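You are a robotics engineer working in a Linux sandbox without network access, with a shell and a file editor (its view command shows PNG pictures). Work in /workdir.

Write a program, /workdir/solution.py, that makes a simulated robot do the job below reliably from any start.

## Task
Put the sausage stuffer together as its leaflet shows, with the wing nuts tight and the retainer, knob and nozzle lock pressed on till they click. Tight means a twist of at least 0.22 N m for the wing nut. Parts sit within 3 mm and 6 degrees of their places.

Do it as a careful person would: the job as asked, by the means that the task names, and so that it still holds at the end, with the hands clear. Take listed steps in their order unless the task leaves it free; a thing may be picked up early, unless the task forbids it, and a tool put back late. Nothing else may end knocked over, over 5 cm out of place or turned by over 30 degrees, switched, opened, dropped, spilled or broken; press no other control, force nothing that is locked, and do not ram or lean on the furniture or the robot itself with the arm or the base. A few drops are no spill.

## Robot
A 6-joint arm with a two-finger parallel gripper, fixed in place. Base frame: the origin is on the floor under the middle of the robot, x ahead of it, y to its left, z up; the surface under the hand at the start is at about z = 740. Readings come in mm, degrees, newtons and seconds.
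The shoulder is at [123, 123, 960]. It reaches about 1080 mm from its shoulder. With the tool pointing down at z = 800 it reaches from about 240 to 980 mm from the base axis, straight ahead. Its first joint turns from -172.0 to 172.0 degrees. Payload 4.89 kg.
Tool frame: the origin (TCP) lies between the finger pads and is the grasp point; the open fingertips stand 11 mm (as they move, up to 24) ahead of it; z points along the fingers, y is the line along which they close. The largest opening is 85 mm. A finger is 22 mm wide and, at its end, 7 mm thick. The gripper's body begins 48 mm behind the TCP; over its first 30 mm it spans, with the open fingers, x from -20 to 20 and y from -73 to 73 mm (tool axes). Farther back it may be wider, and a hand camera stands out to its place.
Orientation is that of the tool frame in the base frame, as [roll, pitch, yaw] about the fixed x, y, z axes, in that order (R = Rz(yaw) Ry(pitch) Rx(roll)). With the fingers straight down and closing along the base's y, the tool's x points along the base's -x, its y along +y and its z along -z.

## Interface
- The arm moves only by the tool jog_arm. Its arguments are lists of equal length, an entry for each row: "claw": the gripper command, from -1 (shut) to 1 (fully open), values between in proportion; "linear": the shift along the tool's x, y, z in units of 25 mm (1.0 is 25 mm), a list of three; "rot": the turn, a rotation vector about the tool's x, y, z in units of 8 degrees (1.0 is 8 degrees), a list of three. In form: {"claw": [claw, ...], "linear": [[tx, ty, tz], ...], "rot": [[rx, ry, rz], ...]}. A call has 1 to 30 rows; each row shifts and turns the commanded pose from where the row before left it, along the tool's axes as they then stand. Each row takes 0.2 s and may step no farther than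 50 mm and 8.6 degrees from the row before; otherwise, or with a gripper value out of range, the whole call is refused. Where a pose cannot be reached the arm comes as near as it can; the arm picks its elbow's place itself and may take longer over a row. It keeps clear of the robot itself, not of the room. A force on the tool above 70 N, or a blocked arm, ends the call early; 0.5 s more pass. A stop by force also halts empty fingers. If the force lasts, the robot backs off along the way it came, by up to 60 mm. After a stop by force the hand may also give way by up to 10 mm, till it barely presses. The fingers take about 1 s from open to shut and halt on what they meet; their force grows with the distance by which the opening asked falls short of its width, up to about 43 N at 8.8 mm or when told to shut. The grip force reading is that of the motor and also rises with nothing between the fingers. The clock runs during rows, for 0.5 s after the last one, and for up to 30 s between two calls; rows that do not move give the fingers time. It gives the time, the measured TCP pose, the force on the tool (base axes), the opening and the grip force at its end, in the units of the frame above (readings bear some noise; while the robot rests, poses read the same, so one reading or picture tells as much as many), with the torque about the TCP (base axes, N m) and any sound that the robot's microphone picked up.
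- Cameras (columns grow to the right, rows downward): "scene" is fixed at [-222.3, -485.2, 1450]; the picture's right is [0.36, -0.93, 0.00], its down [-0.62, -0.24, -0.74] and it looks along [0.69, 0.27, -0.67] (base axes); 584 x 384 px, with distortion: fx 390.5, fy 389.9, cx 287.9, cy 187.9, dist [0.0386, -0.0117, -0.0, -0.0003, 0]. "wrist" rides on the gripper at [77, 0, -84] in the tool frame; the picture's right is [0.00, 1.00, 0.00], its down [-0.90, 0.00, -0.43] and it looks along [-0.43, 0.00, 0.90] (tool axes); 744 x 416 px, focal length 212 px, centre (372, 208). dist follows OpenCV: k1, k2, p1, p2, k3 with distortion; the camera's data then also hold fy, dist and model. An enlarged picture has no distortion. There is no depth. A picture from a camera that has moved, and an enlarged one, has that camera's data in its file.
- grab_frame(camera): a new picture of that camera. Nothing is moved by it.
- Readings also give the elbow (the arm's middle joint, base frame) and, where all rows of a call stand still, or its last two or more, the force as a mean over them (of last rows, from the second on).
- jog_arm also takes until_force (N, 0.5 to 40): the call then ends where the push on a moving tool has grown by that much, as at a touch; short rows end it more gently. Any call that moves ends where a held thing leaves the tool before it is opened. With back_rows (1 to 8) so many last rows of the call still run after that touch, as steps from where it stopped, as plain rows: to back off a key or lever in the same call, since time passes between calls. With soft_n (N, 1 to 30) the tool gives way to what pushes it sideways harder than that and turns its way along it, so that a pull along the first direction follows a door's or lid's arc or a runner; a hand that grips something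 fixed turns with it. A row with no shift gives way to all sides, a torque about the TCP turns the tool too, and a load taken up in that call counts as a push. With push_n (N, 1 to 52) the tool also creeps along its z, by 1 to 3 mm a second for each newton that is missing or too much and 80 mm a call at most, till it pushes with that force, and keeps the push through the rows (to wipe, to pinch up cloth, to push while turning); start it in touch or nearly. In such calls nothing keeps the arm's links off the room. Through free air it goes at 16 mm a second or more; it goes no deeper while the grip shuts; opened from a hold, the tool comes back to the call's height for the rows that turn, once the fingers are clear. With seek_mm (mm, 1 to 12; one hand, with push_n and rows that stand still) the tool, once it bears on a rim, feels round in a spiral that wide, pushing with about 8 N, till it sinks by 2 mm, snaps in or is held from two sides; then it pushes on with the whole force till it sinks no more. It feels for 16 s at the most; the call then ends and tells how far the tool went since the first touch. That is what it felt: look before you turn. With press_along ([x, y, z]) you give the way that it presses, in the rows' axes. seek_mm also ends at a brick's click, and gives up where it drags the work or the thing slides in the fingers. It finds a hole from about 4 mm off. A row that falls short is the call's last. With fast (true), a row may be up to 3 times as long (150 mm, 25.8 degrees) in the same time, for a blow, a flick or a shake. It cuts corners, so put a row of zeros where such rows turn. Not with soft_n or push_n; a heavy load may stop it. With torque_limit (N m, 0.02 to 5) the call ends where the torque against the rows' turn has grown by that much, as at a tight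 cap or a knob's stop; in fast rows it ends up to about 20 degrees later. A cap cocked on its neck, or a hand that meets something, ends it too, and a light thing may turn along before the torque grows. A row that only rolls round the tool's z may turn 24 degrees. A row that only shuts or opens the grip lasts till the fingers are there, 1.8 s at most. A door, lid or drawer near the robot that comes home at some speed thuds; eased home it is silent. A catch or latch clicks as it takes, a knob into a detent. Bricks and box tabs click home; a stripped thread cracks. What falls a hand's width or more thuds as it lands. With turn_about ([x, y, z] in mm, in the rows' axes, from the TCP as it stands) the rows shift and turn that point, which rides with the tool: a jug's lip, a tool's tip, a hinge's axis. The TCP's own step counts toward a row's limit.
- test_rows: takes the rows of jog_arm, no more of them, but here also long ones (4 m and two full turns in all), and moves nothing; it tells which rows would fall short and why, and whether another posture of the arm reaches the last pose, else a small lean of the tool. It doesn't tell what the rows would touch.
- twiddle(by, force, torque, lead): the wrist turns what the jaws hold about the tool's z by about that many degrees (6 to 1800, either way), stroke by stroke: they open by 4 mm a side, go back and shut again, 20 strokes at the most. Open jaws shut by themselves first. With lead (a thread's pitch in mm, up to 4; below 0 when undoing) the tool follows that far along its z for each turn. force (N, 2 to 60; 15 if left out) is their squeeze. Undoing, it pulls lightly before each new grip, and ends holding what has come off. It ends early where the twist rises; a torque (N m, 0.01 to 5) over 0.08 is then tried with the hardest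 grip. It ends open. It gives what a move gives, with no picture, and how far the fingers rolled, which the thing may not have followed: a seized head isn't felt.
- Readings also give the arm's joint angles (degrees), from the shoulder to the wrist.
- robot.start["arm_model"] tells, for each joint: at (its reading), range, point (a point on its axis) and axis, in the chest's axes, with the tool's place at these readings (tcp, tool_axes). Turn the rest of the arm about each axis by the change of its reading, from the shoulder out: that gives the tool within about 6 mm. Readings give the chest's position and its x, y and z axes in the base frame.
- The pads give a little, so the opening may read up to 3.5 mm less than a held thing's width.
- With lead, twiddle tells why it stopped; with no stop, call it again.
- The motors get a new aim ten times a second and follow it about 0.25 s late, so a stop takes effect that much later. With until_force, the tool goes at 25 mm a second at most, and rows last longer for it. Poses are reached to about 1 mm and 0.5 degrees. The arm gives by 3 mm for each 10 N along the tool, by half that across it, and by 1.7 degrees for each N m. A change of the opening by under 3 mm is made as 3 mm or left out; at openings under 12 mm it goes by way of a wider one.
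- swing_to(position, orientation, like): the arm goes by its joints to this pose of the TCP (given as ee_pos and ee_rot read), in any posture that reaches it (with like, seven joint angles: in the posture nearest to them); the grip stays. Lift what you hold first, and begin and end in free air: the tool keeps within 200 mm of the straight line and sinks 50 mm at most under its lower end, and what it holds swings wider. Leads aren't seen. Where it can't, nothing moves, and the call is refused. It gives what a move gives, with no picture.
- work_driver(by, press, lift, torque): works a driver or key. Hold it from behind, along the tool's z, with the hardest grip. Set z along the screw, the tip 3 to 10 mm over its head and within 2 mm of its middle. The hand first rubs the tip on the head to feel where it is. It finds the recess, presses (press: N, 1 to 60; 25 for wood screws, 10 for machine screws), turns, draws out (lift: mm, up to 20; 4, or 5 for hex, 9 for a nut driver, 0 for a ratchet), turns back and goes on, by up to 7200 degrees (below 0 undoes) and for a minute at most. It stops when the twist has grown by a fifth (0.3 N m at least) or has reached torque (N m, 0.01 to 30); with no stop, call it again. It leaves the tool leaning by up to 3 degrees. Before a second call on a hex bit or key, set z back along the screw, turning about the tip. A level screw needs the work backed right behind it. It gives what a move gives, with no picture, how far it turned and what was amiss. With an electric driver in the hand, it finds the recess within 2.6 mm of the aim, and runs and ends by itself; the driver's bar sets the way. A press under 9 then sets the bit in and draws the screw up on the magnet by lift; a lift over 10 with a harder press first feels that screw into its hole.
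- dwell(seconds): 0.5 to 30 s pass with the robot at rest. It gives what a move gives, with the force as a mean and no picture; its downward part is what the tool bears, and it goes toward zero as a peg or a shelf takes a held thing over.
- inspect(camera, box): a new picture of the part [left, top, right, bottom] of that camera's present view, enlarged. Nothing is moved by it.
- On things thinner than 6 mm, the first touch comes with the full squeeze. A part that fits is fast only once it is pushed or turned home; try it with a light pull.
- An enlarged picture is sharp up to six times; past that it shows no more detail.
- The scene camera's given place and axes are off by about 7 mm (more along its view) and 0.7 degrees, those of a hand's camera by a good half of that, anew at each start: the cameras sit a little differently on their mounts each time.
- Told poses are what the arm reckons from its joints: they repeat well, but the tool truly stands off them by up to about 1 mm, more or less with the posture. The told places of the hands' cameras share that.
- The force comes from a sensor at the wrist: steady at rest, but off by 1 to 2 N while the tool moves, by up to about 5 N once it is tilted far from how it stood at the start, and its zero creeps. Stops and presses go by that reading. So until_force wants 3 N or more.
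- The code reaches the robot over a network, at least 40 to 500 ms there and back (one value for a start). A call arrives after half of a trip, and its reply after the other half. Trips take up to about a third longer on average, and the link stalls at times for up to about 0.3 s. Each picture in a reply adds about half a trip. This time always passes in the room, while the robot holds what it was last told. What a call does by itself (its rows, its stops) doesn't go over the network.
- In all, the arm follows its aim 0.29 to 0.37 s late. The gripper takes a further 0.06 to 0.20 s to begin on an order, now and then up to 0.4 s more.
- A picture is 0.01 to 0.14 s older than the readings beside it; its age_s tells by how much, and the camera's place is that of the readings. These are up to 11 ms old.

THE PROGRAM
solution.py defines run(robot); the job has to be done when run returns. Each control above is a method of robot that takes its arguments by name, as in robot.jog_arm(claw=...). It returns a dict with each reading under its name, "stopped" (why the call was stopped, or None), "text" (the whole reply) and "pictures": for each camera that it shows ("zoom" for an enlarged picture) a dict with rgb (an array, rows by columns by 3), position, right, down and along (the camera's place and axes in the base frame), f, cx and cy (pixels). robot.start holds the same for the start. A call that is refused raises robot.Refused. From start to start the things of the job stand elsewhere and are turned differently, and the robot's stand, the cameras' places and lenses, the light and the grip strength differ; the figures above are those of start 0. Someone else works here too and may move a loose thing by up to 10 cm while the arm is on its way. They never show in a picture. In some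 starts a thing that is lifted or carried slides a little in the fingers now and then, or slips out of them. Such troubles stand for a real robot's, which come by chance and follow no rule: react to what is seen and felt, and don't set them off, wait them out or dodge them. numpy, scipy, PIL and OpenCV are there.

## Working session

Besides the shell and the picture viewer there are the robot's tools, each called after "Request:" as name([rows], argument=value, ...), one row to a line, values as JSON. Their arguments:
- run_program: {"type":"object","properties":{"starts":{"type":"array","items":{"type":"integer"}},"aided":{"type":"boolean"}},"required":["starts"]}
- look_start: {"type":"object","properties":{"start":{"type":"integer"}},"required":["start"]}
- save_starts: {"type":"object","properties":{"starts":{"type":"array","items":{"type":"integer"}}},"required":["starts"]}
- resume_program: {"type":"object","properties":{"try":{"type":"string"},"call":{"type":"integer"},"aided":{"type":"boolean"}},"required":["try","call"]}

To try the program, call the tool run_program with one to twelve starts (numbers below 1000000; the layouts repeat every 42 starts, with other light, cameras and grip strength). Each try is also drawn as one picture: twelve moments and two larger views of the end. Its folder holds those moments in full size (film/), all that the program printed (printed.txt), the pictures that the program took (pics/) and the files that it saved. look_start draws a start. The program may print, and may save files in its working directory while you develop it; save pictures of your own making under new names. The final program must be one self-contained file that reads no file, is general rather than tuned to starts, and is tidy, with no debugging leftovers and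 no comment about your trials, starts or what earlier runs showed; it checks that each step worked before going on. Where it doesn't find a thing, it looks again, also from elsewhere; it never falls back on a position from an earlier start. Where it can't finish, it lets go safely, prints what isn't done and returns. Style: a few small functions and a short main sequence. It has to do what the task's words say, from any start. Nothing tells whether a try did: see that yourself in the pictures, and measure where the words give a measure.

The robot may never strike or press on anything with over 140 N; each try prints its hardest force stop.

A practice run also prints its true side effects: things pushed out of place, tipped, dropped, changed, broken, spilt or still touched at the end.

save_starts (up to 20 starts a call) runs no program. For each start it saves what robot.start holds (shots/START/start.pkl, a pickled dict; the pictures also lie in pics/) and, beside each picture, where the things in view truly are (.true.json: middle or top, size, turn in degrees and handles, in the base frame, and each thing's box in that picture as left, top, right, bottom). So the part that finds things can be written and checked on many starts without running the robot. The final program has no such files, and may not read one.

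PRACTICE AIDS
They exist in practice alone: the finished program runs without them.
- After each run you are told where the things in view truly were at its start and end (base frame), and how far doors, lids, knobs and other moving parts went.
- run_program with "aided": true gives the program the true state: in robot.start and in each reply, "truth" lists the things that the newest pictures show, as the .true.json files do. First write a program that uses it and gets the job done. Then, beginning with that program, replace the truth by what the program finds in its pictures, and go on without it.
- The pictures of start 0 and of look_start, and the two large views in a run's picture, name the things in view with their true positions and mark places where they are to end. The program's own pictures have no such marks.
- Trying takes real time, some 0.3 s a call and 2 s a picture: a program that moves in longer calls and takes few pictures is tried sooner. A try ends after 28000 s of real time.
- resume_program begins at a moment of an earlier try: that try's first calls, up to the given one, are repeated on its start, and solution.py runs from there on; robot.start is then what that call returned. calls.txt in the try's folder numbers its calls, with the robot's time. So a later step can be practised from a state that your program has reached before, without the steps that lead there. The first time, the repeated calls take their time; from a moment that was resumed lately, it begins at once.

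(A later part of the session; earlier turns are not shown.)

```bash
cd /workdir/dev; ls; wc -l src/*; cat src/a_geometry.py src/b_models.py
```

```text
build.py
cache.txt
conv.py
crops.py
da.py
dc.py
dev1.py
df.py
dims.py
dims2.py
dims3.py
dp.py
drops1.pkl
drops2.pkl
dv.py
dz.py
e1.py
e2.py
e3.py
e4.py
e5.py
ed.py
f1.py
f10.py
f2.py
f3.py
f4.py
f5.py
f6.py
f7.py
f8.py
f9.py
geo.py
grip.py
harness.py
lg.py
lib0.py
load.py
m.png
m2.png
mkcache.py
mon.sh
mont.py
names.py
o1.txt
o2.txt
off.py
ortho.py
rs.py
s.png
sheet.py
sm.py
src
src_024
src_025
src_026
src_027
src_030
src_033
stack.py
sv.py
t1.py
t10.py
t11.py
t12.py
t13.py
t14.py
t15.py
t16.py
t17.py
t18.py
t19.py
t2.py
t20.py
t21.py
t22.py
t23.py
t24.py
t25.py
t26.py
t27.py
t28.py
t29.py
t3.py
t30.py
t31.py
t32.py
t33.py
t34.py
t35.py
t36.py
t37.py
t38.py
t39.py
t4.py
t40.py
t41.py
t42.py
t43.py
t5.py
t6.py
t7.py
t8.py
t9.py
tri.py
truth.py
world0.pkl
world1.pkl
world2.pkl
world3.pkl
world4.pkl
world5.pkl
world6.pkl
world7.pkl
world8.pkl
world9.pkl
x_first.py
x_flat.py
x_nut.py
x_ring.py
x_seek.py
x_self.py
x_servo.py
x_shove.py
x_steps.py
x_survey.py
x_survey2.py
x_thread.py
x_touch.py
  246 src/a_geometry.py
  138 src/b_models.py
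  155 src/c_arm.py
  225 src/d_vision.py
   62 src/e_setup.py
  128 src/f_find.py
  126 src/g_world.py
  102 src/h_grasp.py
  194 src/i_hand.py
  103 src/ia_search.py
  287 src/j_job.py
   13 src/k_main.py
 1779 total
"""Assembles the sausage stuffer in the order of its leaflet.

Lengths are in mm and angles in degrees; a pose is a 4 x 4 matrix in the robot's base frame.
"""
import copy
import functools
import itertools

import cv2
import numpy as np
from scipy.spatial.distance import cdist
from scipy.spatial.transform import Rotation

X, Y, Z = np.eye(3)
RANDOM = np.random.default_rng(0)
TABLE_TOP, MAT_TOP, PLATE_TOP = 740.0, 750.0, 755.3


class Stuck(Exception):
    """The job cannot be finished."""


class Trouble(Exception):
    """A step did not go as planned."""


class Misplaced(Trouble):
    """Something is wrong with where a part lies."""

    def __init__(self, part, how):
        super().__init__(f"the {part.kind.name} {how}")
        self.part = part


class Lost(Misplaced):
    """A part has to be looked for anew."""


class Cornered(Misplaced):
    """A part has to be pushed into the open before it can be taken."""


# ---------------------------------------------------------------- poses

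def turn(vector):
    """Rotation matrix of a rotation vector."""
    return cv2.Rodrigues(np.radians(np.asarray(vector, float)))[0]


def twist(matrix):
    """Rotation vector of a rotation matrix."""
    return Rotation.from_matrix(matrix[:3, :3]).as_rotvec(degrees=True)


def frame(origin=(0, 0, 0), axes=None):
    pose = np.eye(4)
    pose[:3, 3] = origin
    if axes is not None:
        pose[:3, :3] = axes
    return pose


def spin(angle, axis=Z):
    return frame(axes=turn(angle * axis))


def inverse(pose):
    return frame(-pose[:3, :3].T @ pose[:3, 3], pose[:3, :3].T)


def carry(pose, points):
    return np.asarray(points, float) @ pose[:3, :3].T + pose[:3, 3]


def raised(pose, height):
    return frame(height * Z) @ pose


def levelled(pose, height):
    """The pose set upright at this height."""
    return frame([*pose[:2, 3], height], turn(heading(pose[:3, 0]) * Z))


def norm(vectors):
    return np.linalg.norm(vectors, axis=-1)


def unit(vectors):
    return vectors / (norm(vectors)[..., None] + 1e-12)


def heading(vector):
    return np.degrees(np.arctan2(vector[1], vector[0]))


def tween(poses, step):
    """The poses with others between them, no more than `step` mm or half as many degrees apart."""
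    dense = [poses[0]]
    for a, b in zip(poses, poses[1:]):
        shift, rotation = b[:3, 3] - a[:3, 3], twist(inverse(a) @ b)
        shares = np.linspace(0, 1, int(max(norm(shift), 2 * norm(rotation)) / step) + 2)[1:]
        dense += [frame(a[:3, 3] + share * shift, a[:3, :3] @ turn(share * rotation)) for share in shares]
    return dense


def lattice(*ranges):
    """All points with a coordinate from each range."""
    return np.array(list(itertools.product(*ranges)), float)


def angle_between(a, b):
    return np.degrees(np.arccos(np.clip(unit(a) @ unit(b), -1, 1)))


# ---------------------------------------------------------------- solids
# An edge sample is a row (point, tangent, radius); with a radius it stands for the outline of a rod.

def line_samples(a, b, radius, step):
    a, b = np.array(a, float), np.array(b, float)
    count = max(1, round(norm(b - a) / step))
    points = a + np.outer((np.arange(count) + 0.5) / count, b - a)
    sides = (radius, -radius) if radius else (0,)
    return np.vstack([np.c_[points, np.tile([*unit(b - a), r], (count, 1))] for r in sides])


def circle_samples(centre, radius, step):
    count = max(8, round(2 * np.pi * radius / step))
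    angle = (np.arange(count) + 0.5) * 2 * np.pi / count
    c, s, zero = np.cos(angle), np.sin(angle), np.zeros(count)
    return np.c_[np.asarray(centre) + radius * np.c_[c, s, zero], -s, c, zero, zero]


class Tube:
    """An upright cylinder. It may have a bore with a chamfered `mouth`, and bevels (width, height) at top and foot."""

    def __init__(self, radius, bottom, top, bore=0, at=(0, 0), bevel=(0, 0), foot=(0, 0), mouth=0):
        self.radius, self.bottom, self.top = radius, bottom, top
        self.bore, self.at, self.bevel, self.foot, self.mouth = bore, at, bevel, foot, mouth

    def distance(self, points):
        r, z = np.hypot(points[..., 0] - self.at[0], points[..., 1] - self.at[1]), points[..., 2]
        a = np.maximum(r - self.radius, self.bore - r) if self.bore else r - self.radius
        b = np.maximum(self.bottom - z, z - self.top)
        gap = np.hypot(np.maximum(a, 0), np.maximum(b, 0)) + np.minimum(np.maximum(a, b), 0)
        for (width, height), beyond in ((self.bevel, z - self.top), (self.foot, self.bottom - z)):
            if width:
                gap = np.maximum(gap, ((r - self.radius + width) * height + beyond * width) / np.hypot(width, height))
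        return np.maximum(gap, (self.bore + self.mouth - r + b) / np.sqrt(2)) if self.mouth else gap

    def edges(self, step):
        low, high = self.bottom + self.foot[1], self.top - self.bevel[1]
        rings = {(self.radius, low), (self.radius, high), (self.radius - self.foot[0], self.bottom),
                 (self.radius - self.bevel[0], self.top), (self.bore, self.bottom + self.mouth),
                 (self.bore, self.top - self.mouth), *((self.bore + self.mouth, z) for z in (self.bottom, self.top))}
        sides = line_samples([*self.at, low], [*self.at, high], self.radius, step)
        return np.vstack([sides] + [circle_samples([*self.at, z], r, step) for r, z in sorted(rings) if r])


class Block:
    """A box over three ranges, its edges rounded by `soft`."""

    def __init__(self, xs, ys, zs, soft=0):
        low, high = np.sort([xs, ys, zs]).T
        self.centre, self.half, self.soft = (low + high) / 2, (high - low) / 2 - soft, soft

    def distance(self, points):
        q = np.abs(points - self.centre) - self.half
        return norm(np.maximum(q, 0)) + np.minimum(q.max(-1), 0) - self.soft

    def edges(self, step):
        lines = []
        for axis, signs in itertools.product(range(3), itertools.product((-1, 1), repeat=2)):
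            ends = [self.centre + self.half * np.insert(signs, axis, end) for end in (-1, 1)]
            lines.append(line_samples(*ends, self.soft, step))
        return np.vstack(lines)


class Shape:
    """A union of solids; `marks` are further level circles (centre, radius) that show on it."""

    def __init__(self, *solids, marks=(), step=1.5):
        self.solids = solids
        samples = np.vstack([s.edges(step) for s in solids])
        samples = np.vstack([samples[~self.seams(samples)]] + [circle_samples(*m, step) for m in marks])
        self.points, self.tangents, self.radii = samples[:, :3], samples[:, 3:6], samples[:, 6]
        self.skin = np.vstack([self.outline(eye)[0] for eye in 1e4 * np.array([X + Z, Y + Z])])
        low, high = self.skin.min(0), self.skin.max(0)
        self.centre, self.reach = (low + high) / 2, norm(high - low) / 2
        length = (high - low).max()
        shares = np.linspace(-0.5, 0.5, 2 * int(length // 60) + 3)[1::2]
        self.spine = self.centre + np.outer(shares, length * np.eye(3)[(high - low).argmax()])
        scatter = RANDOM.uniform(low, high, (2000, 3))
        self.core = scatter[self.distance(scatter) < -0.5][:100]
        dots = np.vstack([self.skin[::5], np.linspace(0, 2 * self.centre[2] * Z, 12)])
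        self.dots = np.c_[dots, np.ones(len(dots))]

    def distance(self, points):
        return np.min([s.distance(points) for s in self.solids], axis=0)

    def squashed(self, factor):
        """This shape, made narrower along y."""
        other, scale = copy.copy(self), np.array([1, factor, 1])
        other.points, other.tangents, other.core = self.points * scale, unit(self.tangents * scale), self.core * scale
        other.distance = lambda points: self.distance(points / scale)
        return other

    def seams(self, samples):
        """Which edge samples lie buried, or where one solid runs smoothly into the next."""
        across = unit(np.cross(samples[:, 3:6], (0.31, 0.53, 0.79)))
        probes = [np.cos(a) * across + np.sin(a) * np.cross(samples[:, 3:6], across) for a in np.arange(32) * np.pi / 16]
        inside = (self.distance(samples[:, :3] + 0.3 * np.array(probes)) < 0).mean(0)
        return (samples[:, 6] == 0) & ((np.abs(inside - 0.5) < 0.07) | (inside > 0.9))

    def outline(self, eye, pick=slice(None)):
        """Points and tangents of the edges as they lie for a viewer at `eye`."""
        points, tangents, radii = self.points[pick], self.tangents[pick], self.radii[pick, None]
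        toward = eye - points
        toward -= tangents * (toward * tangents).sum(-1, keepdims=True)
        far = norm(toward)[..., None] + 1e-9
        sine = np.clip(radii / far, -1, 1)
        aside = sine * toward + np.sqrt(1 - sine ** 2) * np.cross(tangents, toward)
        return points + radii * aside / far, tangents

    def hides(self, points, eye):
        """Which of the points this shape hides from `eye`."""
        rays, depth = unit(eye - points), np.full(len(points), 0.7)
        nearest = ((self.centre - points) * rays).sum(1)
        end = np.minimum(norm(eye - points), nearest + self.reach)
        hidden = np.zeros(len(points), bool)
        live = np.flatnonzero(norm(points + rays * nearest[:, None] - self.centre) < self.reach + 1)
        while len(live):
            gap = self.distance(points[live] + rays[live] * depth[live, None])
            hidden[live] = gap < -0.1
            depth[live] += np.maximum(gap, 0) + 0.8 + 0.02 * depth[live]
            live = live[~hidden[live] & (depth[live] < end[live])]
        return hidden

    @functools.cache
    def facing(self, direction):
        """Indices of some edge samples that show from far off in this direction."""
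        eye = self.centre + 400 * unit(np.array(direction, float))
        points, tangents = self.outline(eye)
        keep = np.flatnonzero(np.abs(tangents @ unit(eye - self.centre)) < 0.9)
        keep = RANDOM.permutation(keep)[:400]
        return keep[~self.hides(points[keep], eye)][:70]


# ---------------------------------------------------------------- the kit
# The base's frame lies on its plate between the posts: x to the right, y to the back, z up.

SIDES = (1, -1)
POST_X, PEG_X, PEG_Y, PITCH = 62, 82, -73, 1.25
CHAMFERS = dict(bevel=(0.4, 0.4), foot=(0.4, 0.4), mouth=0.7)
BASE = Shape(Block((-110, 110), (-105, 55), (-12.5, 0), 3),
             *[Tube(6.4, 0, 156.3, at=(s * POST_X, 0), bevel=(0.5, 0.5)) for s in SIDES],
             *[Tube(3.9, 156.3, 184.5, at=(s * POST_X, 0), bevel=(0.8, 0.8)) for s in SIDES],
             Tube(6.55, 0, 20.5, at=(-PEG_X, PEG_Y), bevel=(1.2, 1.2)),
             Tube(3.45, 0, 20.5, at=(PEG_X, PEG_Y), bevel=(1.2, 1.2)), step=3)
MAT = Shape(Block((-130, 130), (-165, 165), (-10, 0), 1), Block((-130, 130), (159, 165), (-10, 15), 1), step=6)
RAILS = Shape(*[Block((x - 9.5, x + 9.5), (-146, -84), (0, 8)) for x in (-86, 0)], step=50)
STANDS = Shape(*[Tube(8, 0, 8, at=(x, -126)) for x in (-91, -21)], Block((69, 101), (-112, -103), (0, 13)), step=50)
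TABLE = Shape(Block((-900, 900), (-255, 600), (-60, 0)), step=1000)
LEAFLET = Shape(Block((-225, 225), (-10, 20), (-10, 305)), step=500)
LEAFLET_POSE = frame((0, 128, -15), turn(-25 * X))


class Pinch:
    """Two opposite faces of a part, `width` apart, that reach from `low` to `high` along z.

    The fingers close along y, turned to one of the `headings`, and touch `skew` to either side of the z axis.
    These axes are the part's own unless `seat` gives others.
    """

    def __init__(self, width, low, high, headings=(0,), seat=np.eye(4), skew=0):
        self.width, self.low, self.high, self.headings, self.seat, self.skew = width, low, high, headings, seat, skew


def endwise(bottom, top, reach, at):
    """A pinch along a part's axis, on faces that reach either way along its x from the place `at`."""
    return Pinch(top - bottom, -reach, reach, (0, 180), frame([*at, (bottom + top) / 2], np.array([Y, Z, X]).T))


class Kind:
    """A kind of part, its origin in the middle of its underside.

    `symmetry` is the turn about z that leaves it the same (0 for a round part), `tilts` are the turns about x
    at which it commonly rests, and a `soft` part squashes in the fingers.
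    """

    def __init__(self, name, paint, shape, pinches, symmetry=0, tilts=(0,), count=1, soft=False):
        self.name, self.paint, self.shape, self.pinches = name, paint, shape, pinches
        self.symmetry, self.tilts, self.count, self.soft = symmetry, tilts, count, soft

    def variants(self, pose):
        """The poses at which the part would look the same."""
        if not self.symmetry:
            pose = pose @ spin(heading(pose[2, :2]))
        return [pose @ spin(angle) for angle in range(0, 360, self.symmetry or 15)]


def nozzle(name, radius, length, tilts):
    shape = Shape(Tube(15, 0, 3, radius - 2.1), Tube(radius, 3, length, radius - 2.1))
    return Kind(name, "grey", shape, [Pinch(2 * radius, 3, length)], tilts=tilts)


CUP = Kind("outlet cup", "grey", Shape(
    Tube(29.3, 0, 32), Tube(29.3, 32, 48, 26.8), Block((-18.7, 18.7), (-49.5, -20), (0, 31.5)),
    *[Block((s * 16, s * 18.7), (-58, -49.5), (0, 31.5)) for s in SIDES],
    *[Block((s * 11, s * 18.7), (-58, -54.5), (0, 31.5)) for s in SIDES],
    Tube(3, 31.5, 43, at=(0, -42), bevel=(0.7, 0.7)), marks=[((0, 0, 32), 10.9)]),
    [Pinch(58.6, 0, 48, range(0, 360, 15))], symmetry=360)
GASKET = Kind("gasket", "red", Shape(Tube(26, 0, 5, 17)), [Pinch(52, 0, 5)], soft=True)
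PLUNGER = Kind("plunger", "grey", Shape(Tube(23, 0, 8), Tube(14, 8, 12.3), Tube(6, 12.3, 178, bevel=(1.3, 1.3))),
               [Pinch(12, 13, 176)], tilts=(0, 96))
SEAL = Kind("piston seal", "blue", Shape(Tube(23, 0, 6, 14.5)), [Pinch(46, 0, 6)], soft=True)
RETAINER = Kind("retainer disc", "grey", Shape(Tube(22, 0, 11, 6.2, bevel=(1.7, 1.7), foot=(1.7, 1.7))),
                [Pinch(44, 1.7, 9.3)], tilts=(0, 24))
BARREL = Kind("barrel", "mirror", Shape(Tube(26, 0, 120, 23.4, mouth=0.9)), [Pinch(52, 0, 120)], tilts=(0, 90))
HEAD = Kind("cross head", "red", Shape(Block((-78, 78), (-24, 24), (0, 12)), marks=[
    ((0, 0, 12), 10.1), *[((s * POST_X, 0, 12), 4.6) for s in SIDES]]), [Pinch(48, 0, 12)], symmetry=180)
BUSH = Kind("guide bush", "yellow", Shape(Tube(9.55, 0, 10, 6.4), Tube(15, 10, 21, 6.4, **CHAMFERS)),
            [Pinch(30, 10, 21)], tilts=range(0, 181, 30))
WASHER = Kind("washer", "grey", Shape(Tube(12, 0, 3, 4.4, **CHAMFERS), step=1), [Pinch(24, 0, 3)], count=2)
WINGS = Pinch(5, -10, 10, seat=frame(17 * Z, turn(90 * Y)))
NUT = Kind("wing nut", "grey", Shape(Tube(8.5, 0, 11.5, 4.4, mouth=0.7), *[
    Block((s * 6.2, s * 18.7), (-2.5, 2.5), (3.8, 20.4), 1.6) for s in SIDES], step=1),
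    [WINGS, Pinch(38, 4, 20, (-18, -13, -9, 0, 9, 13, 18), spin(90), skew=1), endwise(0, 20.4, 10, (0, 0)),
     endwise(0, 11.5, 4, (0, 6.5)), endwise(3.8, 20.4, 4, (13.5, 0))],
    symmetry=180, tilts=(0, 90), count=2)
KNOB = Kind("palm knob", "grey", Shape(Tube(12.75, 0, 19), Tube(21, 19, 37, bevel=(7, 6))), [Pinch(42, 19, 31)],
            tilts=(0, 65, 90))
STEEL = nozzle("steel nozzle", 8.3, 75, (85, 100))
LOCK = Kind("nozzle lock", "yellow", Shape(Block((-19, 19), (-16, 9), (0, 16)), marks=[((0, 0, z), 3.3) for z in (0, 16)]),
            [Pinch(38, 0, 16, (90, 270), frame(-3.5 * Y)), Pinch(25, 0, 16, (0, 180), frame(-3.5 * Y))], symmetry=360)
WIDE = nozzle("wide nozzle", 9.5, 85, (0, 94))
THIN = nozzle("thin nozzle", 6.2, 65, (0, 98))
KINDS = (CUP, GASKET, PLUNGER, SEAL, RETAINER, BARREL, HEAD, BUSH, WASHER, NUT, KNOB, STEEL, LOCK, WIDE, THIN)
LEDGES = {CUP: [(0, 0, 38), (0, 0, 52)], HEAD: [(x, 0, 19) for x in (-48, 0, 48)]}
SLIGHT, REVERSIBLE = (GASKET, SEAL, WASHER, NUT), (GASKET, SEAL, RETAINER, BARREL, HEAD, WASHER, LOCK)


# ---------------------------------------------------------------- the gripper, in the tool's frame

CAMERA_MOUNT = frame((77, 0, -84.2), turn(90 * Z) @ turn(-25.5 * X))


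def fingertip(gap):
    """How far the fingertips stand ahead of the TCP at this opening."""
    return np.sqrt(57.15 ** 2 - (gap / 2 - 5.2) ** 2) - 32.7


def finger_shape(gap):
    """The fingers as they block the hand camera's view."""
    tip, inner = fingertip(gap), gap / 2
    pads = [Block((-12, 12), (s * (inner - 0.5), s * (inner + 8)), (tip - 38, tip + 1)) for s in SIDES]
    backs = [Block((-9, 9), (s * (inner + 6), s * (inner + 15)), (tip - 40, tip - 5)) for s in SIDES]
    links = [Block((-18, 18), (s * inner, s * 75), (-90, tip - 36)) for s in SIDES]
    return Shape(*pads, *backs, *links, Block((-21, 21), (-45, 45), (-90, -46)), step=50)


def balls(xs, ys, zs, radius):
    centres = lattice(xs, ys, zs)
    return np.c_[centres, np.full(len(centres), radius)]


def tip_balls(gap):
    """Balls (centre, radius) along the edges of the fingertips."""
    return balls((-9.5, -3, 3, 9.5), np.outer(SIDES, (gap / 2 + 1.5, gap / 2 + 5.5)).ravel(), [fingertip(gap) - 1.5], 1.5)


@functools.cache
def hand_balls(gap):
    """Balls (centre, radius) that fill the hand at this opening, with some room to spare round its body."""
    tip, inner = fingertip(gap), gap / 2
    knuckle, joint = np.array([inner + 7.5, tip - 43.5]), np.array([inner + 25.5, tip - 50.5])
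    bars = np.vstack([np.linspace(knuckle, (13, -88), 4), np.linspace(joint, (55 + gap / 12, -65 - 0.28 * gap), 4)])
    half = np.vstack([
        balls((-7.5, -2.5, 2.5, 7.5), [inner + 3.5], tip - np.linspace(3.5, 34, 6), 3.5),
        balls((-3.5, 3.5), [inner + 9.5], tip - np.linspace(10.5, 34, 4), 4.5),
        *[balls((-11, 0, 11), [y], [z], 9.5) for y, z in bars],
        balls((-10, 10), [7], [-57], 12), balls([0], [20], [-80], 26), balls([-45], [7], (-92, -105, -118), 15),
        balls([82], [8], (-99, -104), 20), balls([52], [0], [-119], 14), balls([0], [0], range(-125, -240, -25), 42)])
    return np.vstack([tip_balls(gap), half, half * [1, -1, 1, 1]])
```

```bash
cd /workdir/dev; cat src/h_grasp.py
```

```text
# ---------------------------------------------------------------- choosing a grip

SLACK = 10


@functools.cache
def grips(kind, pinch):
    """Ways to hold the kind by this pinch: the tool's poses in the part's frame, their costs, and gravity's levers."""
    tip, length, found = fingertip(pinch.width), pinch.high - pinch.low, []
    lines = lattice((-pinch.skew, pinch.skew), [0], np.linspace(pinch.low, pinch.high, 60)).reshape(2, -1, 3)
    heights = np.linspace(pinch.low, pinch.high, 7 if length < 50 else 15)
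    depths = range(4, 9) if pinch.skew else (min(3, length - 0.7), 5, 8, 12)
    middle = carry(inverse(pinch.seat), kind.shape.core)[:, 2].mean()
    for swing, height, offset, depth in itertools.product(range(-174, 181, 6), heights, (-7, 0, 7), depths):
        axes = tool_axes(0, swing)
        grip = frame(height * Z - axes @ (offset, 0, tip - depth), axes)
        across, _, along = np.moveaxis(carry(inverse(grip), lines), 2, 0)
        touch = (np.abs(across) < 10.5) & (tip - 36 < along) & (along < tip)
        if touch.any(1).all():
            cost = 12 / (length * touch.mean(1).min()) + 4 / (tip - along[touch].mean()) + abs(offset) / 20
            lever = abs(lines[touch, 2].mean() - middle)
            found += [(pinch.seat @ spin(angle) @ grip, cost + pinch.skew * (angle / 9) ** 2, lever) for angle in pinch.headings]
    return [np.array(column) for column in zip(*found)]


def awkwardness(tools, steepest=70):
    """The cost of tool poses that are tilted, or that have one finger higher than the other."""
    tilt, lean = np.degrees(np.arccos(np.clip(-tools[..., 2, 2], -1, 1))), np.degrees(np.arcsin(tools[..., 2, 1].clip(-1, 1)))
    return np.where((tilt < steepest) & (np.abs(lean) < 25), (tilt / 45) ** 2 + (lean / 8) ** 2, np.inf)


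def tightness(world, part, tools, spheres, steepest=70):
    """The cost of tool poses that are awkward, or that bring these balls close to anything but the part."""
    costs = awkwardness(tools, steepest)
    live = costs < np.inf
    if live.any():
        room = world.room(tools[live], spheres, [part], 4)
        costs[live] += np.where(room > 0, 2.5 / (room.clip(0) + 1) - 0.5, np.inf)
    return costs


class Plan:
    """Take a part that lies at `start` with the tool at `pick`, where it is `width` wide, and bring it to `goal`."""

    def __init__(self, cost, width, start, pick, goal):
        self.cost, self.width, self.start, self.pick, self.goal = cost, width, start, pick, goal


def easiest(pilot, part, tools, width, rise, steepest=70, slack=SLACK):
    """The cost and index of the best of these tool poses, each to be reached from `rise` above it."""
    opened, closed = hand_balls(round(width + slack)), hand_balls(round(width))
    costs = tightness(pilot.world, part, tools, np.vstack([opened, closed]), steepest)
    for index in np.flatnonzero(costs < np.inf):
        changes = [inverse(other) @ tools[index] for other in (pilot.arm.aim, *pilot.world.tried)]
        costs[index] += norm(twist(changes[0])) / 600 + 2 * sum(norm(c[:3, 3]) < 25 and norm(twist(c)) < 20 for c in changes[1:])
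    best = np.inf, None
    for index in np.argsort(costs):
        if costs[index] >= best[0]:
            break
        if all(pilot.posture(raised(tools[index], height)) is not None for height in (0, rise + 10)):
            room = pilot.world.room([raised(tools[index], height) for height in range(10, 250, 10)], opened, [part], 10).min()
            if room > 1:
                best = min(best, (costs[index] + 8 / room - 8 / 10, index), key=lambda entry: entry[0])
    return best


def candidates(world, part, pinch, starts, goals, steepest):
    """Grips (least cost in all, own cost, pose) that leave the fingertips room, roughly the best first."""
    poses, costs, levers = grips(part.kind, pinch)
    tips, spheres = tip_balls(pinch.width), hand_balls(round(pinch.width + 2))
    costs = costs + levers * max(norm(starts[0, :2, 2]), norm(goals[0, :2, 2])) / 25
    bounds = costs + awkwardness(starts[:, None] @ poses).min(0) + awkwardness(goals[:, None] @ poses, steepest).min(0)
    order = np.argsort(bounds)[:np.isfinite(bounds).sum()]
    for batch in np.split(order, range(400, len(order), 400)):
        least = costs[batch] + tightness(world, part, starts[:, None] @ poses[batch], tips).min(0)
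        live = least < np.inf
        least[live] += tightness(world, part, goals[:, None] @ poses[batch[live]], tips, steepest).min(0)
        for rank in np.argsort(least)[:np.isfinite(least).sum()]:
            if (part.shape.distance(carry(poses[batch[rank]], spheres[:, :3])) > spheres[:, 3]).all():
                yield least[rank], costs[batch[rank]], poses[batch[rank]]


def plan_grip(pilot, part, goals, steepest=70, pinches=None):
    """The best plan that takes the part to one of the goals, or None. Past the likeliest grips, only samples are tried."""
    starts, goals, plans = np.array(part.kind.variants(part.pose)), np.array(goals), []
    rise = max(40, pilot.world.headway(goals[0], part.shape.dots, part) + 10)
    for pinch in pinches or part.kind.pinches:
        patience = 600
        for least, cost, grip in candidates(pilot.world, part, pinch, starts, goals, steepest):
            patience -= 1 + 3 * len(plans)
            if patience < 0 and plans:
                break
            if all(least < plan.cost for plan in plans) and (patience > 0 or patience % 10 == 0):
                pick_cost, pick = easiest(pilot, part, starts @ grip, pinch.width, 50)
                if pick is None:
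                    continue
                place_cost, place = easiest(pilot, part, goals @ grip, pinch.width, rise, steepest)
                if place is not None:
                    plans.append(Plan(cost + pick_cost + place_cost, pinch.width, starts[pick], starts[pick] @ grip, goals[place]))
    return min(plans, key=lambda plan: plan.cost, default=None)
```

```bash
cd /workdir/dev; cat src/j_job.py src/k_main.py
```

```text
# ---------------------------------------------------------------- working with the fingertips

def touches(point, gap):
    """Tool poses that have the lowest edge of the fingertips at the point."""
    return np.array([frame(point, tool_axes(toward, tilt)) @ frame((-10 * np.sign(tilt), 0, -fingertip(gap)))
                     for toward in range(0, 360, 15) for tilt in range(-54, 55, 6)])


def shove_plan(pilot, part, length=40):
    """The tool pose from which to push the part towards more room and away from the leaflet, and the stroke to make."""
    world, skin = pilot.world, carry(part.pose, part.shape.skin) - part.centre
    ways, floor = np.array([turn(angle * Z)[0] for angle in range(0, 360, 15)]), skin[:, 2].min()
    room = sum(world.gaps(part.centre + length * ways + height * Z, 0, [part], height) for height in (15, 30, 60, 120))
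    for way in ways[np.argsort(RANDOM.normal(0, 4, len(ways)) + 25 * ways @ world.base[:3, 1] - room)]:
        slides = [frame(distance * way) for distance in np.linspace(8, length, 5)]
        if world.room([raised(slide @ part.pose, 2) for slide in slides], part.shape.dots, [part]).min() < 0:
            continue
        spots = lattice((skin @ way).min() - np.arange(-2, 15, 4), (-6, 0, 6), (floor + 1, min(0, floor + 25)))
        tools = np.vstack([touches(part.centre + spot @ (way, np.cross(Z, way), Z), 0) for spot in spots])
        tools = tools[(world.room(tools, tip_balls(0)) > 1) & (world.room(slides[0] @ tools, tip_balls(0)) < 0)]
        tools = tools[world.room(tools, hand_balls(0)) > 1]
        for slide in slides[::2]:
            tools = tools[world.room(slide @ tools, hand_balls(0), [part]) > 0]
        index = easiest(pilot, part, tools, 0, 50, slack=0)[1]
        if index is not None:
            return tools[index], length * way
    raise Trouble(f"there is no way to get at the {part.kind.name}")


def shove(hand, part):
    """Push the part along what it lies on, with the fingers shut."""
    tool, stroke = shove_plan(hand.pilot, part)
    LOG("  shove", hand.world.base[:3, :3].T @ stroke, "tilt", round(angle_between(tool[:3, 2], -Z)))  #dev
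    hand.visit(tool)
    hand.reach(tool, 0)
    hand.arm.shift(stroke, stride=4, until_force=8)
    LOG("  shoved", hand.arm.pose[:3, 3] - tool[:3, 3], hand.arm.reading["wrist_force"], hand.arm.reading["stopped"])  #dev
    part.pose = frame(hand.arm.pose[:3, 3] - tool[:3, 3] - 5 * unit(stroke)) @ part.pose
    hand.arm.shift(-4 * unit(stroke))
    hand.release()
    hand.review(part)


def push(hand, part, seat):
    """Push on the part's top with the fingertips, until it clicks or will bear no more."""
    arm, gap = hand.arm, 20
    tools = touches(carry(part.pose, part.shape.centre * [1, 1, 2]) + 4 * Z, gap)
    index = easiest(hand.pilot, part, tools, gap, hand.world.headway(seat, part.shape.dots, part) + 20)[1]
    if index is None:
        raise Trouble(f"there is no way to press the {part.kind.name}")
    hand.world.tried.append(tools[index])
    hand.hover(tools[index])
    hand.reach(tools[index], gap)
    LOG("  press tilt", round(angle_between(tools[index][:3, 2], -Z)), "cam", round(heading(hand.world.base[:3, :3].T @ tools[index][:3, 0])))  #dev
    for _ in range(25):
        reading = arm.follow([raised(arm.aim, -2)], pause=2)
        LOG("  press", (arm.pose[:3, 3] - tools[index][:3, 3] + 4 * Z).round(1), reading["wrist_force"], arm.gap, reading.get("heard"))  #dev
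        if arm.clicked or reading["wrist_force"][2] > 36:
            break
    hand.release()


def press(hand, part, seat):
    """Make the part snap home, unless it has done so already."""
    if not hand.arm.clicked:
        push(hand, part, seat)
    if not hand.arm.clicked:
        raise Trouble(f"the {part.kind.name} does not click")
    part.pose = seat


def tighten(arm):
    """Turn on in small steps. Returns whether the twist has grown well past what counts as tight."""
    return any(arm.roll(3)["torque"][2] > 0.38 for _ in range(20))


def screw(hand, nut, seat):
    """Run the nut down its stud by half turns, and tighten it."""
    arm, above = hand.arm, (fingertip(WINGS.width) + 14.5) * Z
    nut.pose = frame([*seat[:2, 3], nut.pose[2, 3]], nut.pose[:3, :3])
    tool = min((frame(nut.pose[:3, 3] + above, tool_axes(heading(side * nut.pose[:3, 0]))) for side in SIDES),
               key=lambda tool: abs(arm.chain.joints(tool)[5]))
    hand.hover(tool)
    hand.reach(tool, 48)
    for _ in range(22):
        arm.open_to(12, -5)
        if abs(arm.gap - WINGS.width) > 3:
            raise Trouble("the fingers did not get hold of the wing nut")
        tight = arm.roll(max(10, 90 - arm.joints[5]), 15, push_n=3, torque_limit=0.15)["stopped"] and tighten(arm)
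        LOG("  stroke", carry(inverse(hand.world.base), arm.pose[:3, 3]), arm.joints[5], arm.gap, arm.reading["wrist_force"], arm.reading["torque"], arm.reading.get("heard"), tight)  #dev
        nut.pose = frame([*seat[:2, 3], max(seat[2, 3], nut.pose[2, 3] - PITCH / 2)], turn(heading(arm.pose[:3, 0]) * Z))
        if tight:
            hand.release()
            return hand.locate(nut)
        arm.open_to(48)
        if arm.joints[5] > 0:
            arm.roll(-180)
        arm.settle(nut.pose[:3, 3] + above)
    raise Trouble("the wing nut does not get tight")


# ---------------------------------------------------------------- the job

class Step:
    """Put a part of this kind at `place` in the base's frame, in line with the part of kind `on` if given.

    The part stands `proud` of its place until `finish` makes it fast, and may be let go `drop` higher still.
    It counts as being in once it is within `slack` of that height.
    """

    def __init__(self, kind, place, on=None, drop=0, proud=0, slack=2, finish=None, axes=None):
        self.kind, self.place, self.on, self.finish = kind, frame(place, axes), on, finish
        self.drop, self.proud, self.slack = drop, proud, slack


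STEPS = [
    Step(CUP, (0, 0, 0), slack=4),
    Step(GASKET, (0, 0, 31.5), CUP, drop=15.5),
    Step(PLUNGER, (0, 0, 37), CUP),
    Step(SEAL, (0, 0, 45), PLUNGER, drop=1.5),
    Step(RETAINER, (0, 0, 51), PLUNGER, proud=1, finish=press),
    Step(BARREL, (0, 0, 37), CUP, slack=3),
    Step(HEAD, (0, 0, 157)),
    Step(BUSH, (0, 0, 159), HEAD),
    *[Step(WASHER, (side * POST_X, 0, 169), drop=6) for side in SIDES],
    *[Step(NUT, (side * POST_X, 0, 172), proud=7.5, finish=screw) for side in SIDES],
    Step(KNOB, (0, 0, 201), BUSH, proud=1, finish=press),
    Step(STEEL, (0, -50.5, 16), CUP, axes=turn(90 * X)),
    Step(LOCK, (0, -42, 32), CUP, proud=1, slack=3, finish=press),
    Step(WIDE, (-PEG_X, PEG_Y, 0)),
    Step(THIN, (PEG_X, PEG_Y, 0))]


class Job:
    """`detoured` is how many times in a row the present part has been set down to be taken anew."""

    def __init__(self, robot):
        self.hand, self.troubles, self.detoured = Hand(robot), (Trouble, robot.Refused), 0
        self.arm, self.world, self.pilot = self.hand.arm, self.hand.world, self.hand.pilot

    def prepare(self):
        """Find the base and the parts."""
        if not any(measure_base(self.hand, spot_base(self.hand)) for _ in range(3)):
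            raise Trouble("the stuffer's base cannot be made out")
        for x, y in SURVEYS[0][1::-1]:
            survey(self.hand, x, y, (0, 1))
        search(self.hand, self.arm.pose[:3, 3])

    def anchor(self, step):
        return next((part for part in self.world.fitted if part.kind is step.on), None)

    def seat(self, step):
        """Where the step's part is to end."""
        anchor, base = self.anchor(step), self.world.base
        return (levelled(anchor.pose, base[2, 3]) if anchor else base) @ step.place

    def sits(self, part, step, proud):
        """Whether the part is in the step's place, or no more than `proud` above it."""
        seat, axes = self.seat(step), [0, 2] if part.kind in (CUP, HEAD, LOCK) else [2]
        offset = part.centre - carry(seat, part.shape.centre)
        angle = min(max(angle_between(pose[:3, k], seat[:3, k]) for k in axes) for pose in part.kind.variants(part.pose))
        return norm(offset - np.clip(offset[2], 0, proud) * Z) < 3 and angle < 6

    def goals(self, step):
        """The poses at which the step's part may be let go."""
        goal = raised(self.seat(step), step.proud + step.drop)
        return [goal @ spin(angle) for angle in range(0, 360, 15)] if step.kind is NUT else step.kind.variants(goal)

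    def free_places(self, part):
        """Places on the mats that are far from other things and near the part, the best first."""
        places = np.vstack([carry(mat, lattice(range(-100, 101, 25), range(-60, 116, 25), [0])) for mat in self.world.mats.values()])
        room = np.min([norm((places - other.centre)[:, :2]) - other.shape.reach
                       for other in self.world.parts if other is not part], axis=0)
        overhead = self.world.gaps(places + 150 * Z, 0, [part], 150)
        return places[np.argsort(0.1 * norm(places - part.centre) - np.minimum(room, 80) - overhead)]

    def detours(self, part):
        """Sets of poses at which the part could be set down to be taken anew, the most helpful first."""
        on_side = [turn(90 * axis) for axis in (X, -X, Y, -Y)] if part.pose[2, 2] < -0.3 else []
        for ways in filter(None, ([np.eye(3)], on_side, [part.kind.variants(part.pose)[0][:3, :3]])):
            rests = [frame(axes=turn(yaw * Z) @ way) @ frame(-part.shape.centre) for way in ways for yaw in range(0, 360, 15)]
            rests = [raised(rest, -carry(rest, part.shape.skin)[:, 2].min()) for rest in rests]
            for place in self.free_places(part)[[0, 6]]:
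                yield [frame(place) @ rest for rest in rests
                       if abs(rest[2, 2]) > 0.95 or angle_between(rest[:2, 2], -place[:2]) < 35]

    def plan(self, part, step):
        """A plan that brings the part to its place or else to where it is easier to take, and whether it is the former."""
        self.world.rest(part)
        direct = plan_grip(self.pilot, part, self.goals(step), *((3, [WINGS]) if step.kind is NUT else ()))
        plans = [direct]
        for goals in self.detours(part):
            if any(plan and plan.cost < 12 + 4 * self.detoured for plan in plans):
                break
            plans.append(plan_grip(self.pilot, part, goals))
        if not any(plans):
            raise Cornered(part, "lies where it cannot be gripped")
        best = min(filter(None, plans), key=lambda plan: plan.cost)
        return best, best is direct

    def move(self, part, step):
        """Take the part to its place, or to where it is easier to take, and see where it has come to rest."""
        hand, tried = self.hand, self.world.tried
        tried.append(self.plan(part, step)[0].pick)
        hand.visit(raised(tried[-1], 40))
        hand.locate(part)
        tried.pop()
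        plan, direct = self.plan(part, step)
        LOG("  plan", direct, round(plan.cost, 1), "w", plan.width, "tilt", round(angle_between(plan.pick[:3, 2], -Z)), "origin in tool", (inverse(plan.pick) @ plan.start)[:3, 3])  #dev
        tried += [plan.pick, plan.goal @ inverse(plan.start) @ plan.pick]
        self.detoured = 0 if direct else self.detoured + 1
        hand.take(part, plan)
        hand.bring(plan.goal)
        try:
            hand.lower(plan.goal, step.slack if direct else 8, snug=direct and step.kind is LOCK)
        except Lost as lost:
            print(f"Looking where it fell: {lost}.")
        hand.release()
        part.pose = raised(plan.goal, -step.drop * direct)
        hand.locate(part, 0.4)
        if part.score < 0.55:
            hand.review(part)

    def find(self, step, near):
        """Look for the missing parts: in the step's place if one was lost close to it, and then all over the table."""
        seat = raised(self.seat(step), step.proud)
        if step.kind in self.world.missing() and norm((near - seat[:3, 3])[:2]) < 60:
            verify(self.hand, Part(step.kind, seat))
        search(self.hand, near)

    def attempt(self, step):
        """Work on the step with the next part of its kind. Returns whether the step is done."""
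        seat = self.seat(step)
        if not self.world.loose(step.kind):
            self.find(step, seat[:3, 3])
        if not self.world.loose(step.kind):
            raise Stuck(f"the {step.kind.name} is nowhere to be seen")
        close = [part for part in self.world.loose(step.kind) if norm(part.centre - carry(seat, part.shape.centre)) < 20]
        part = (close or self.world.loose(step.kind))[0]
        if close:
            self.hand.review(part)
        if not self.sits(part, step, step.proud):
            self.move(part, step)
        if step.finish and self.sits(part, step, step.proud):
            step.finish(self.hand, part, seat)
        LOG("  result", self.sits(part, step, 0), (inverse(self.seat(step)) @ part.pose)[:3, 3], round(angle_between(self.seat(step)[:3, 2], part.pose[:3, 2]), 1))  #dev
        if self.sits(part, step, 0):
            self.world.fitted.append(part)
        return part in self.world.fitted

    def recover(self, step, trouble):
        """Free the hand; then look for a lost part, free a cornered one, or look again at what the step builds on."""
        self.hand.put_back()
        if isinstance(trouble, Cornered):
            shove(self.hand, trouble.part)
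        elif isinstance(trouble, Lost) and trouble.part in self.world.loose():
            self.world.parts.remove(trouble.part)
            self.find(step, trouble.part.centre)
        elif self.anchor(step) and not isinstance(trouble, Lost):
            self.hand.review(self.anchor(step))

    def install(self, step, attempts=20, seconds=1500):
        """Fit the step's part, trying again after any trouble."""
        self.world.tried, self.arm.clicked, trouble = [], False, None
        deadline = self.arm.reading["time"] + seconds
        while attempts and self.arm.reading["time"] < deadline:
            attempts -= 1
            try:
                if trouble:
                    self.recover(step, trouble)
                trouble = None
                if self.attempt(step):
                    return
            except self.troubles as fresh:
                print(f"Trying again: {fresh}.")
                trouble, self.detoured = fresh, 0
        raise Stuck(f"the {step.kind.name} could not be fitted")

    def withdraw(self):
        """Let go, and take the hand well clear."""
        try:
            self.hand.put_back()
        except self.troubles:
            self.hand.release()
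        self.arm.follow([self.pilot.within_reach(raised(self.arm.aim, max(0, 1080 - self.arm.aim[2, 3])))], stride=20)


def run(robot):
    job, done = Job(robot), 0
    try:
        job.prepare()
        for step in STEPS:
            job.install(step)
            done += 1
        print("The sausage stuffer is put together.")
    except (Stuck, *job.troubles) as trouble:
        print(f"Stopped: {trouble}. Not fitted: {', '.join(step.kind.name for step in STEPS[done:])}.")
    job.withdraw()
```

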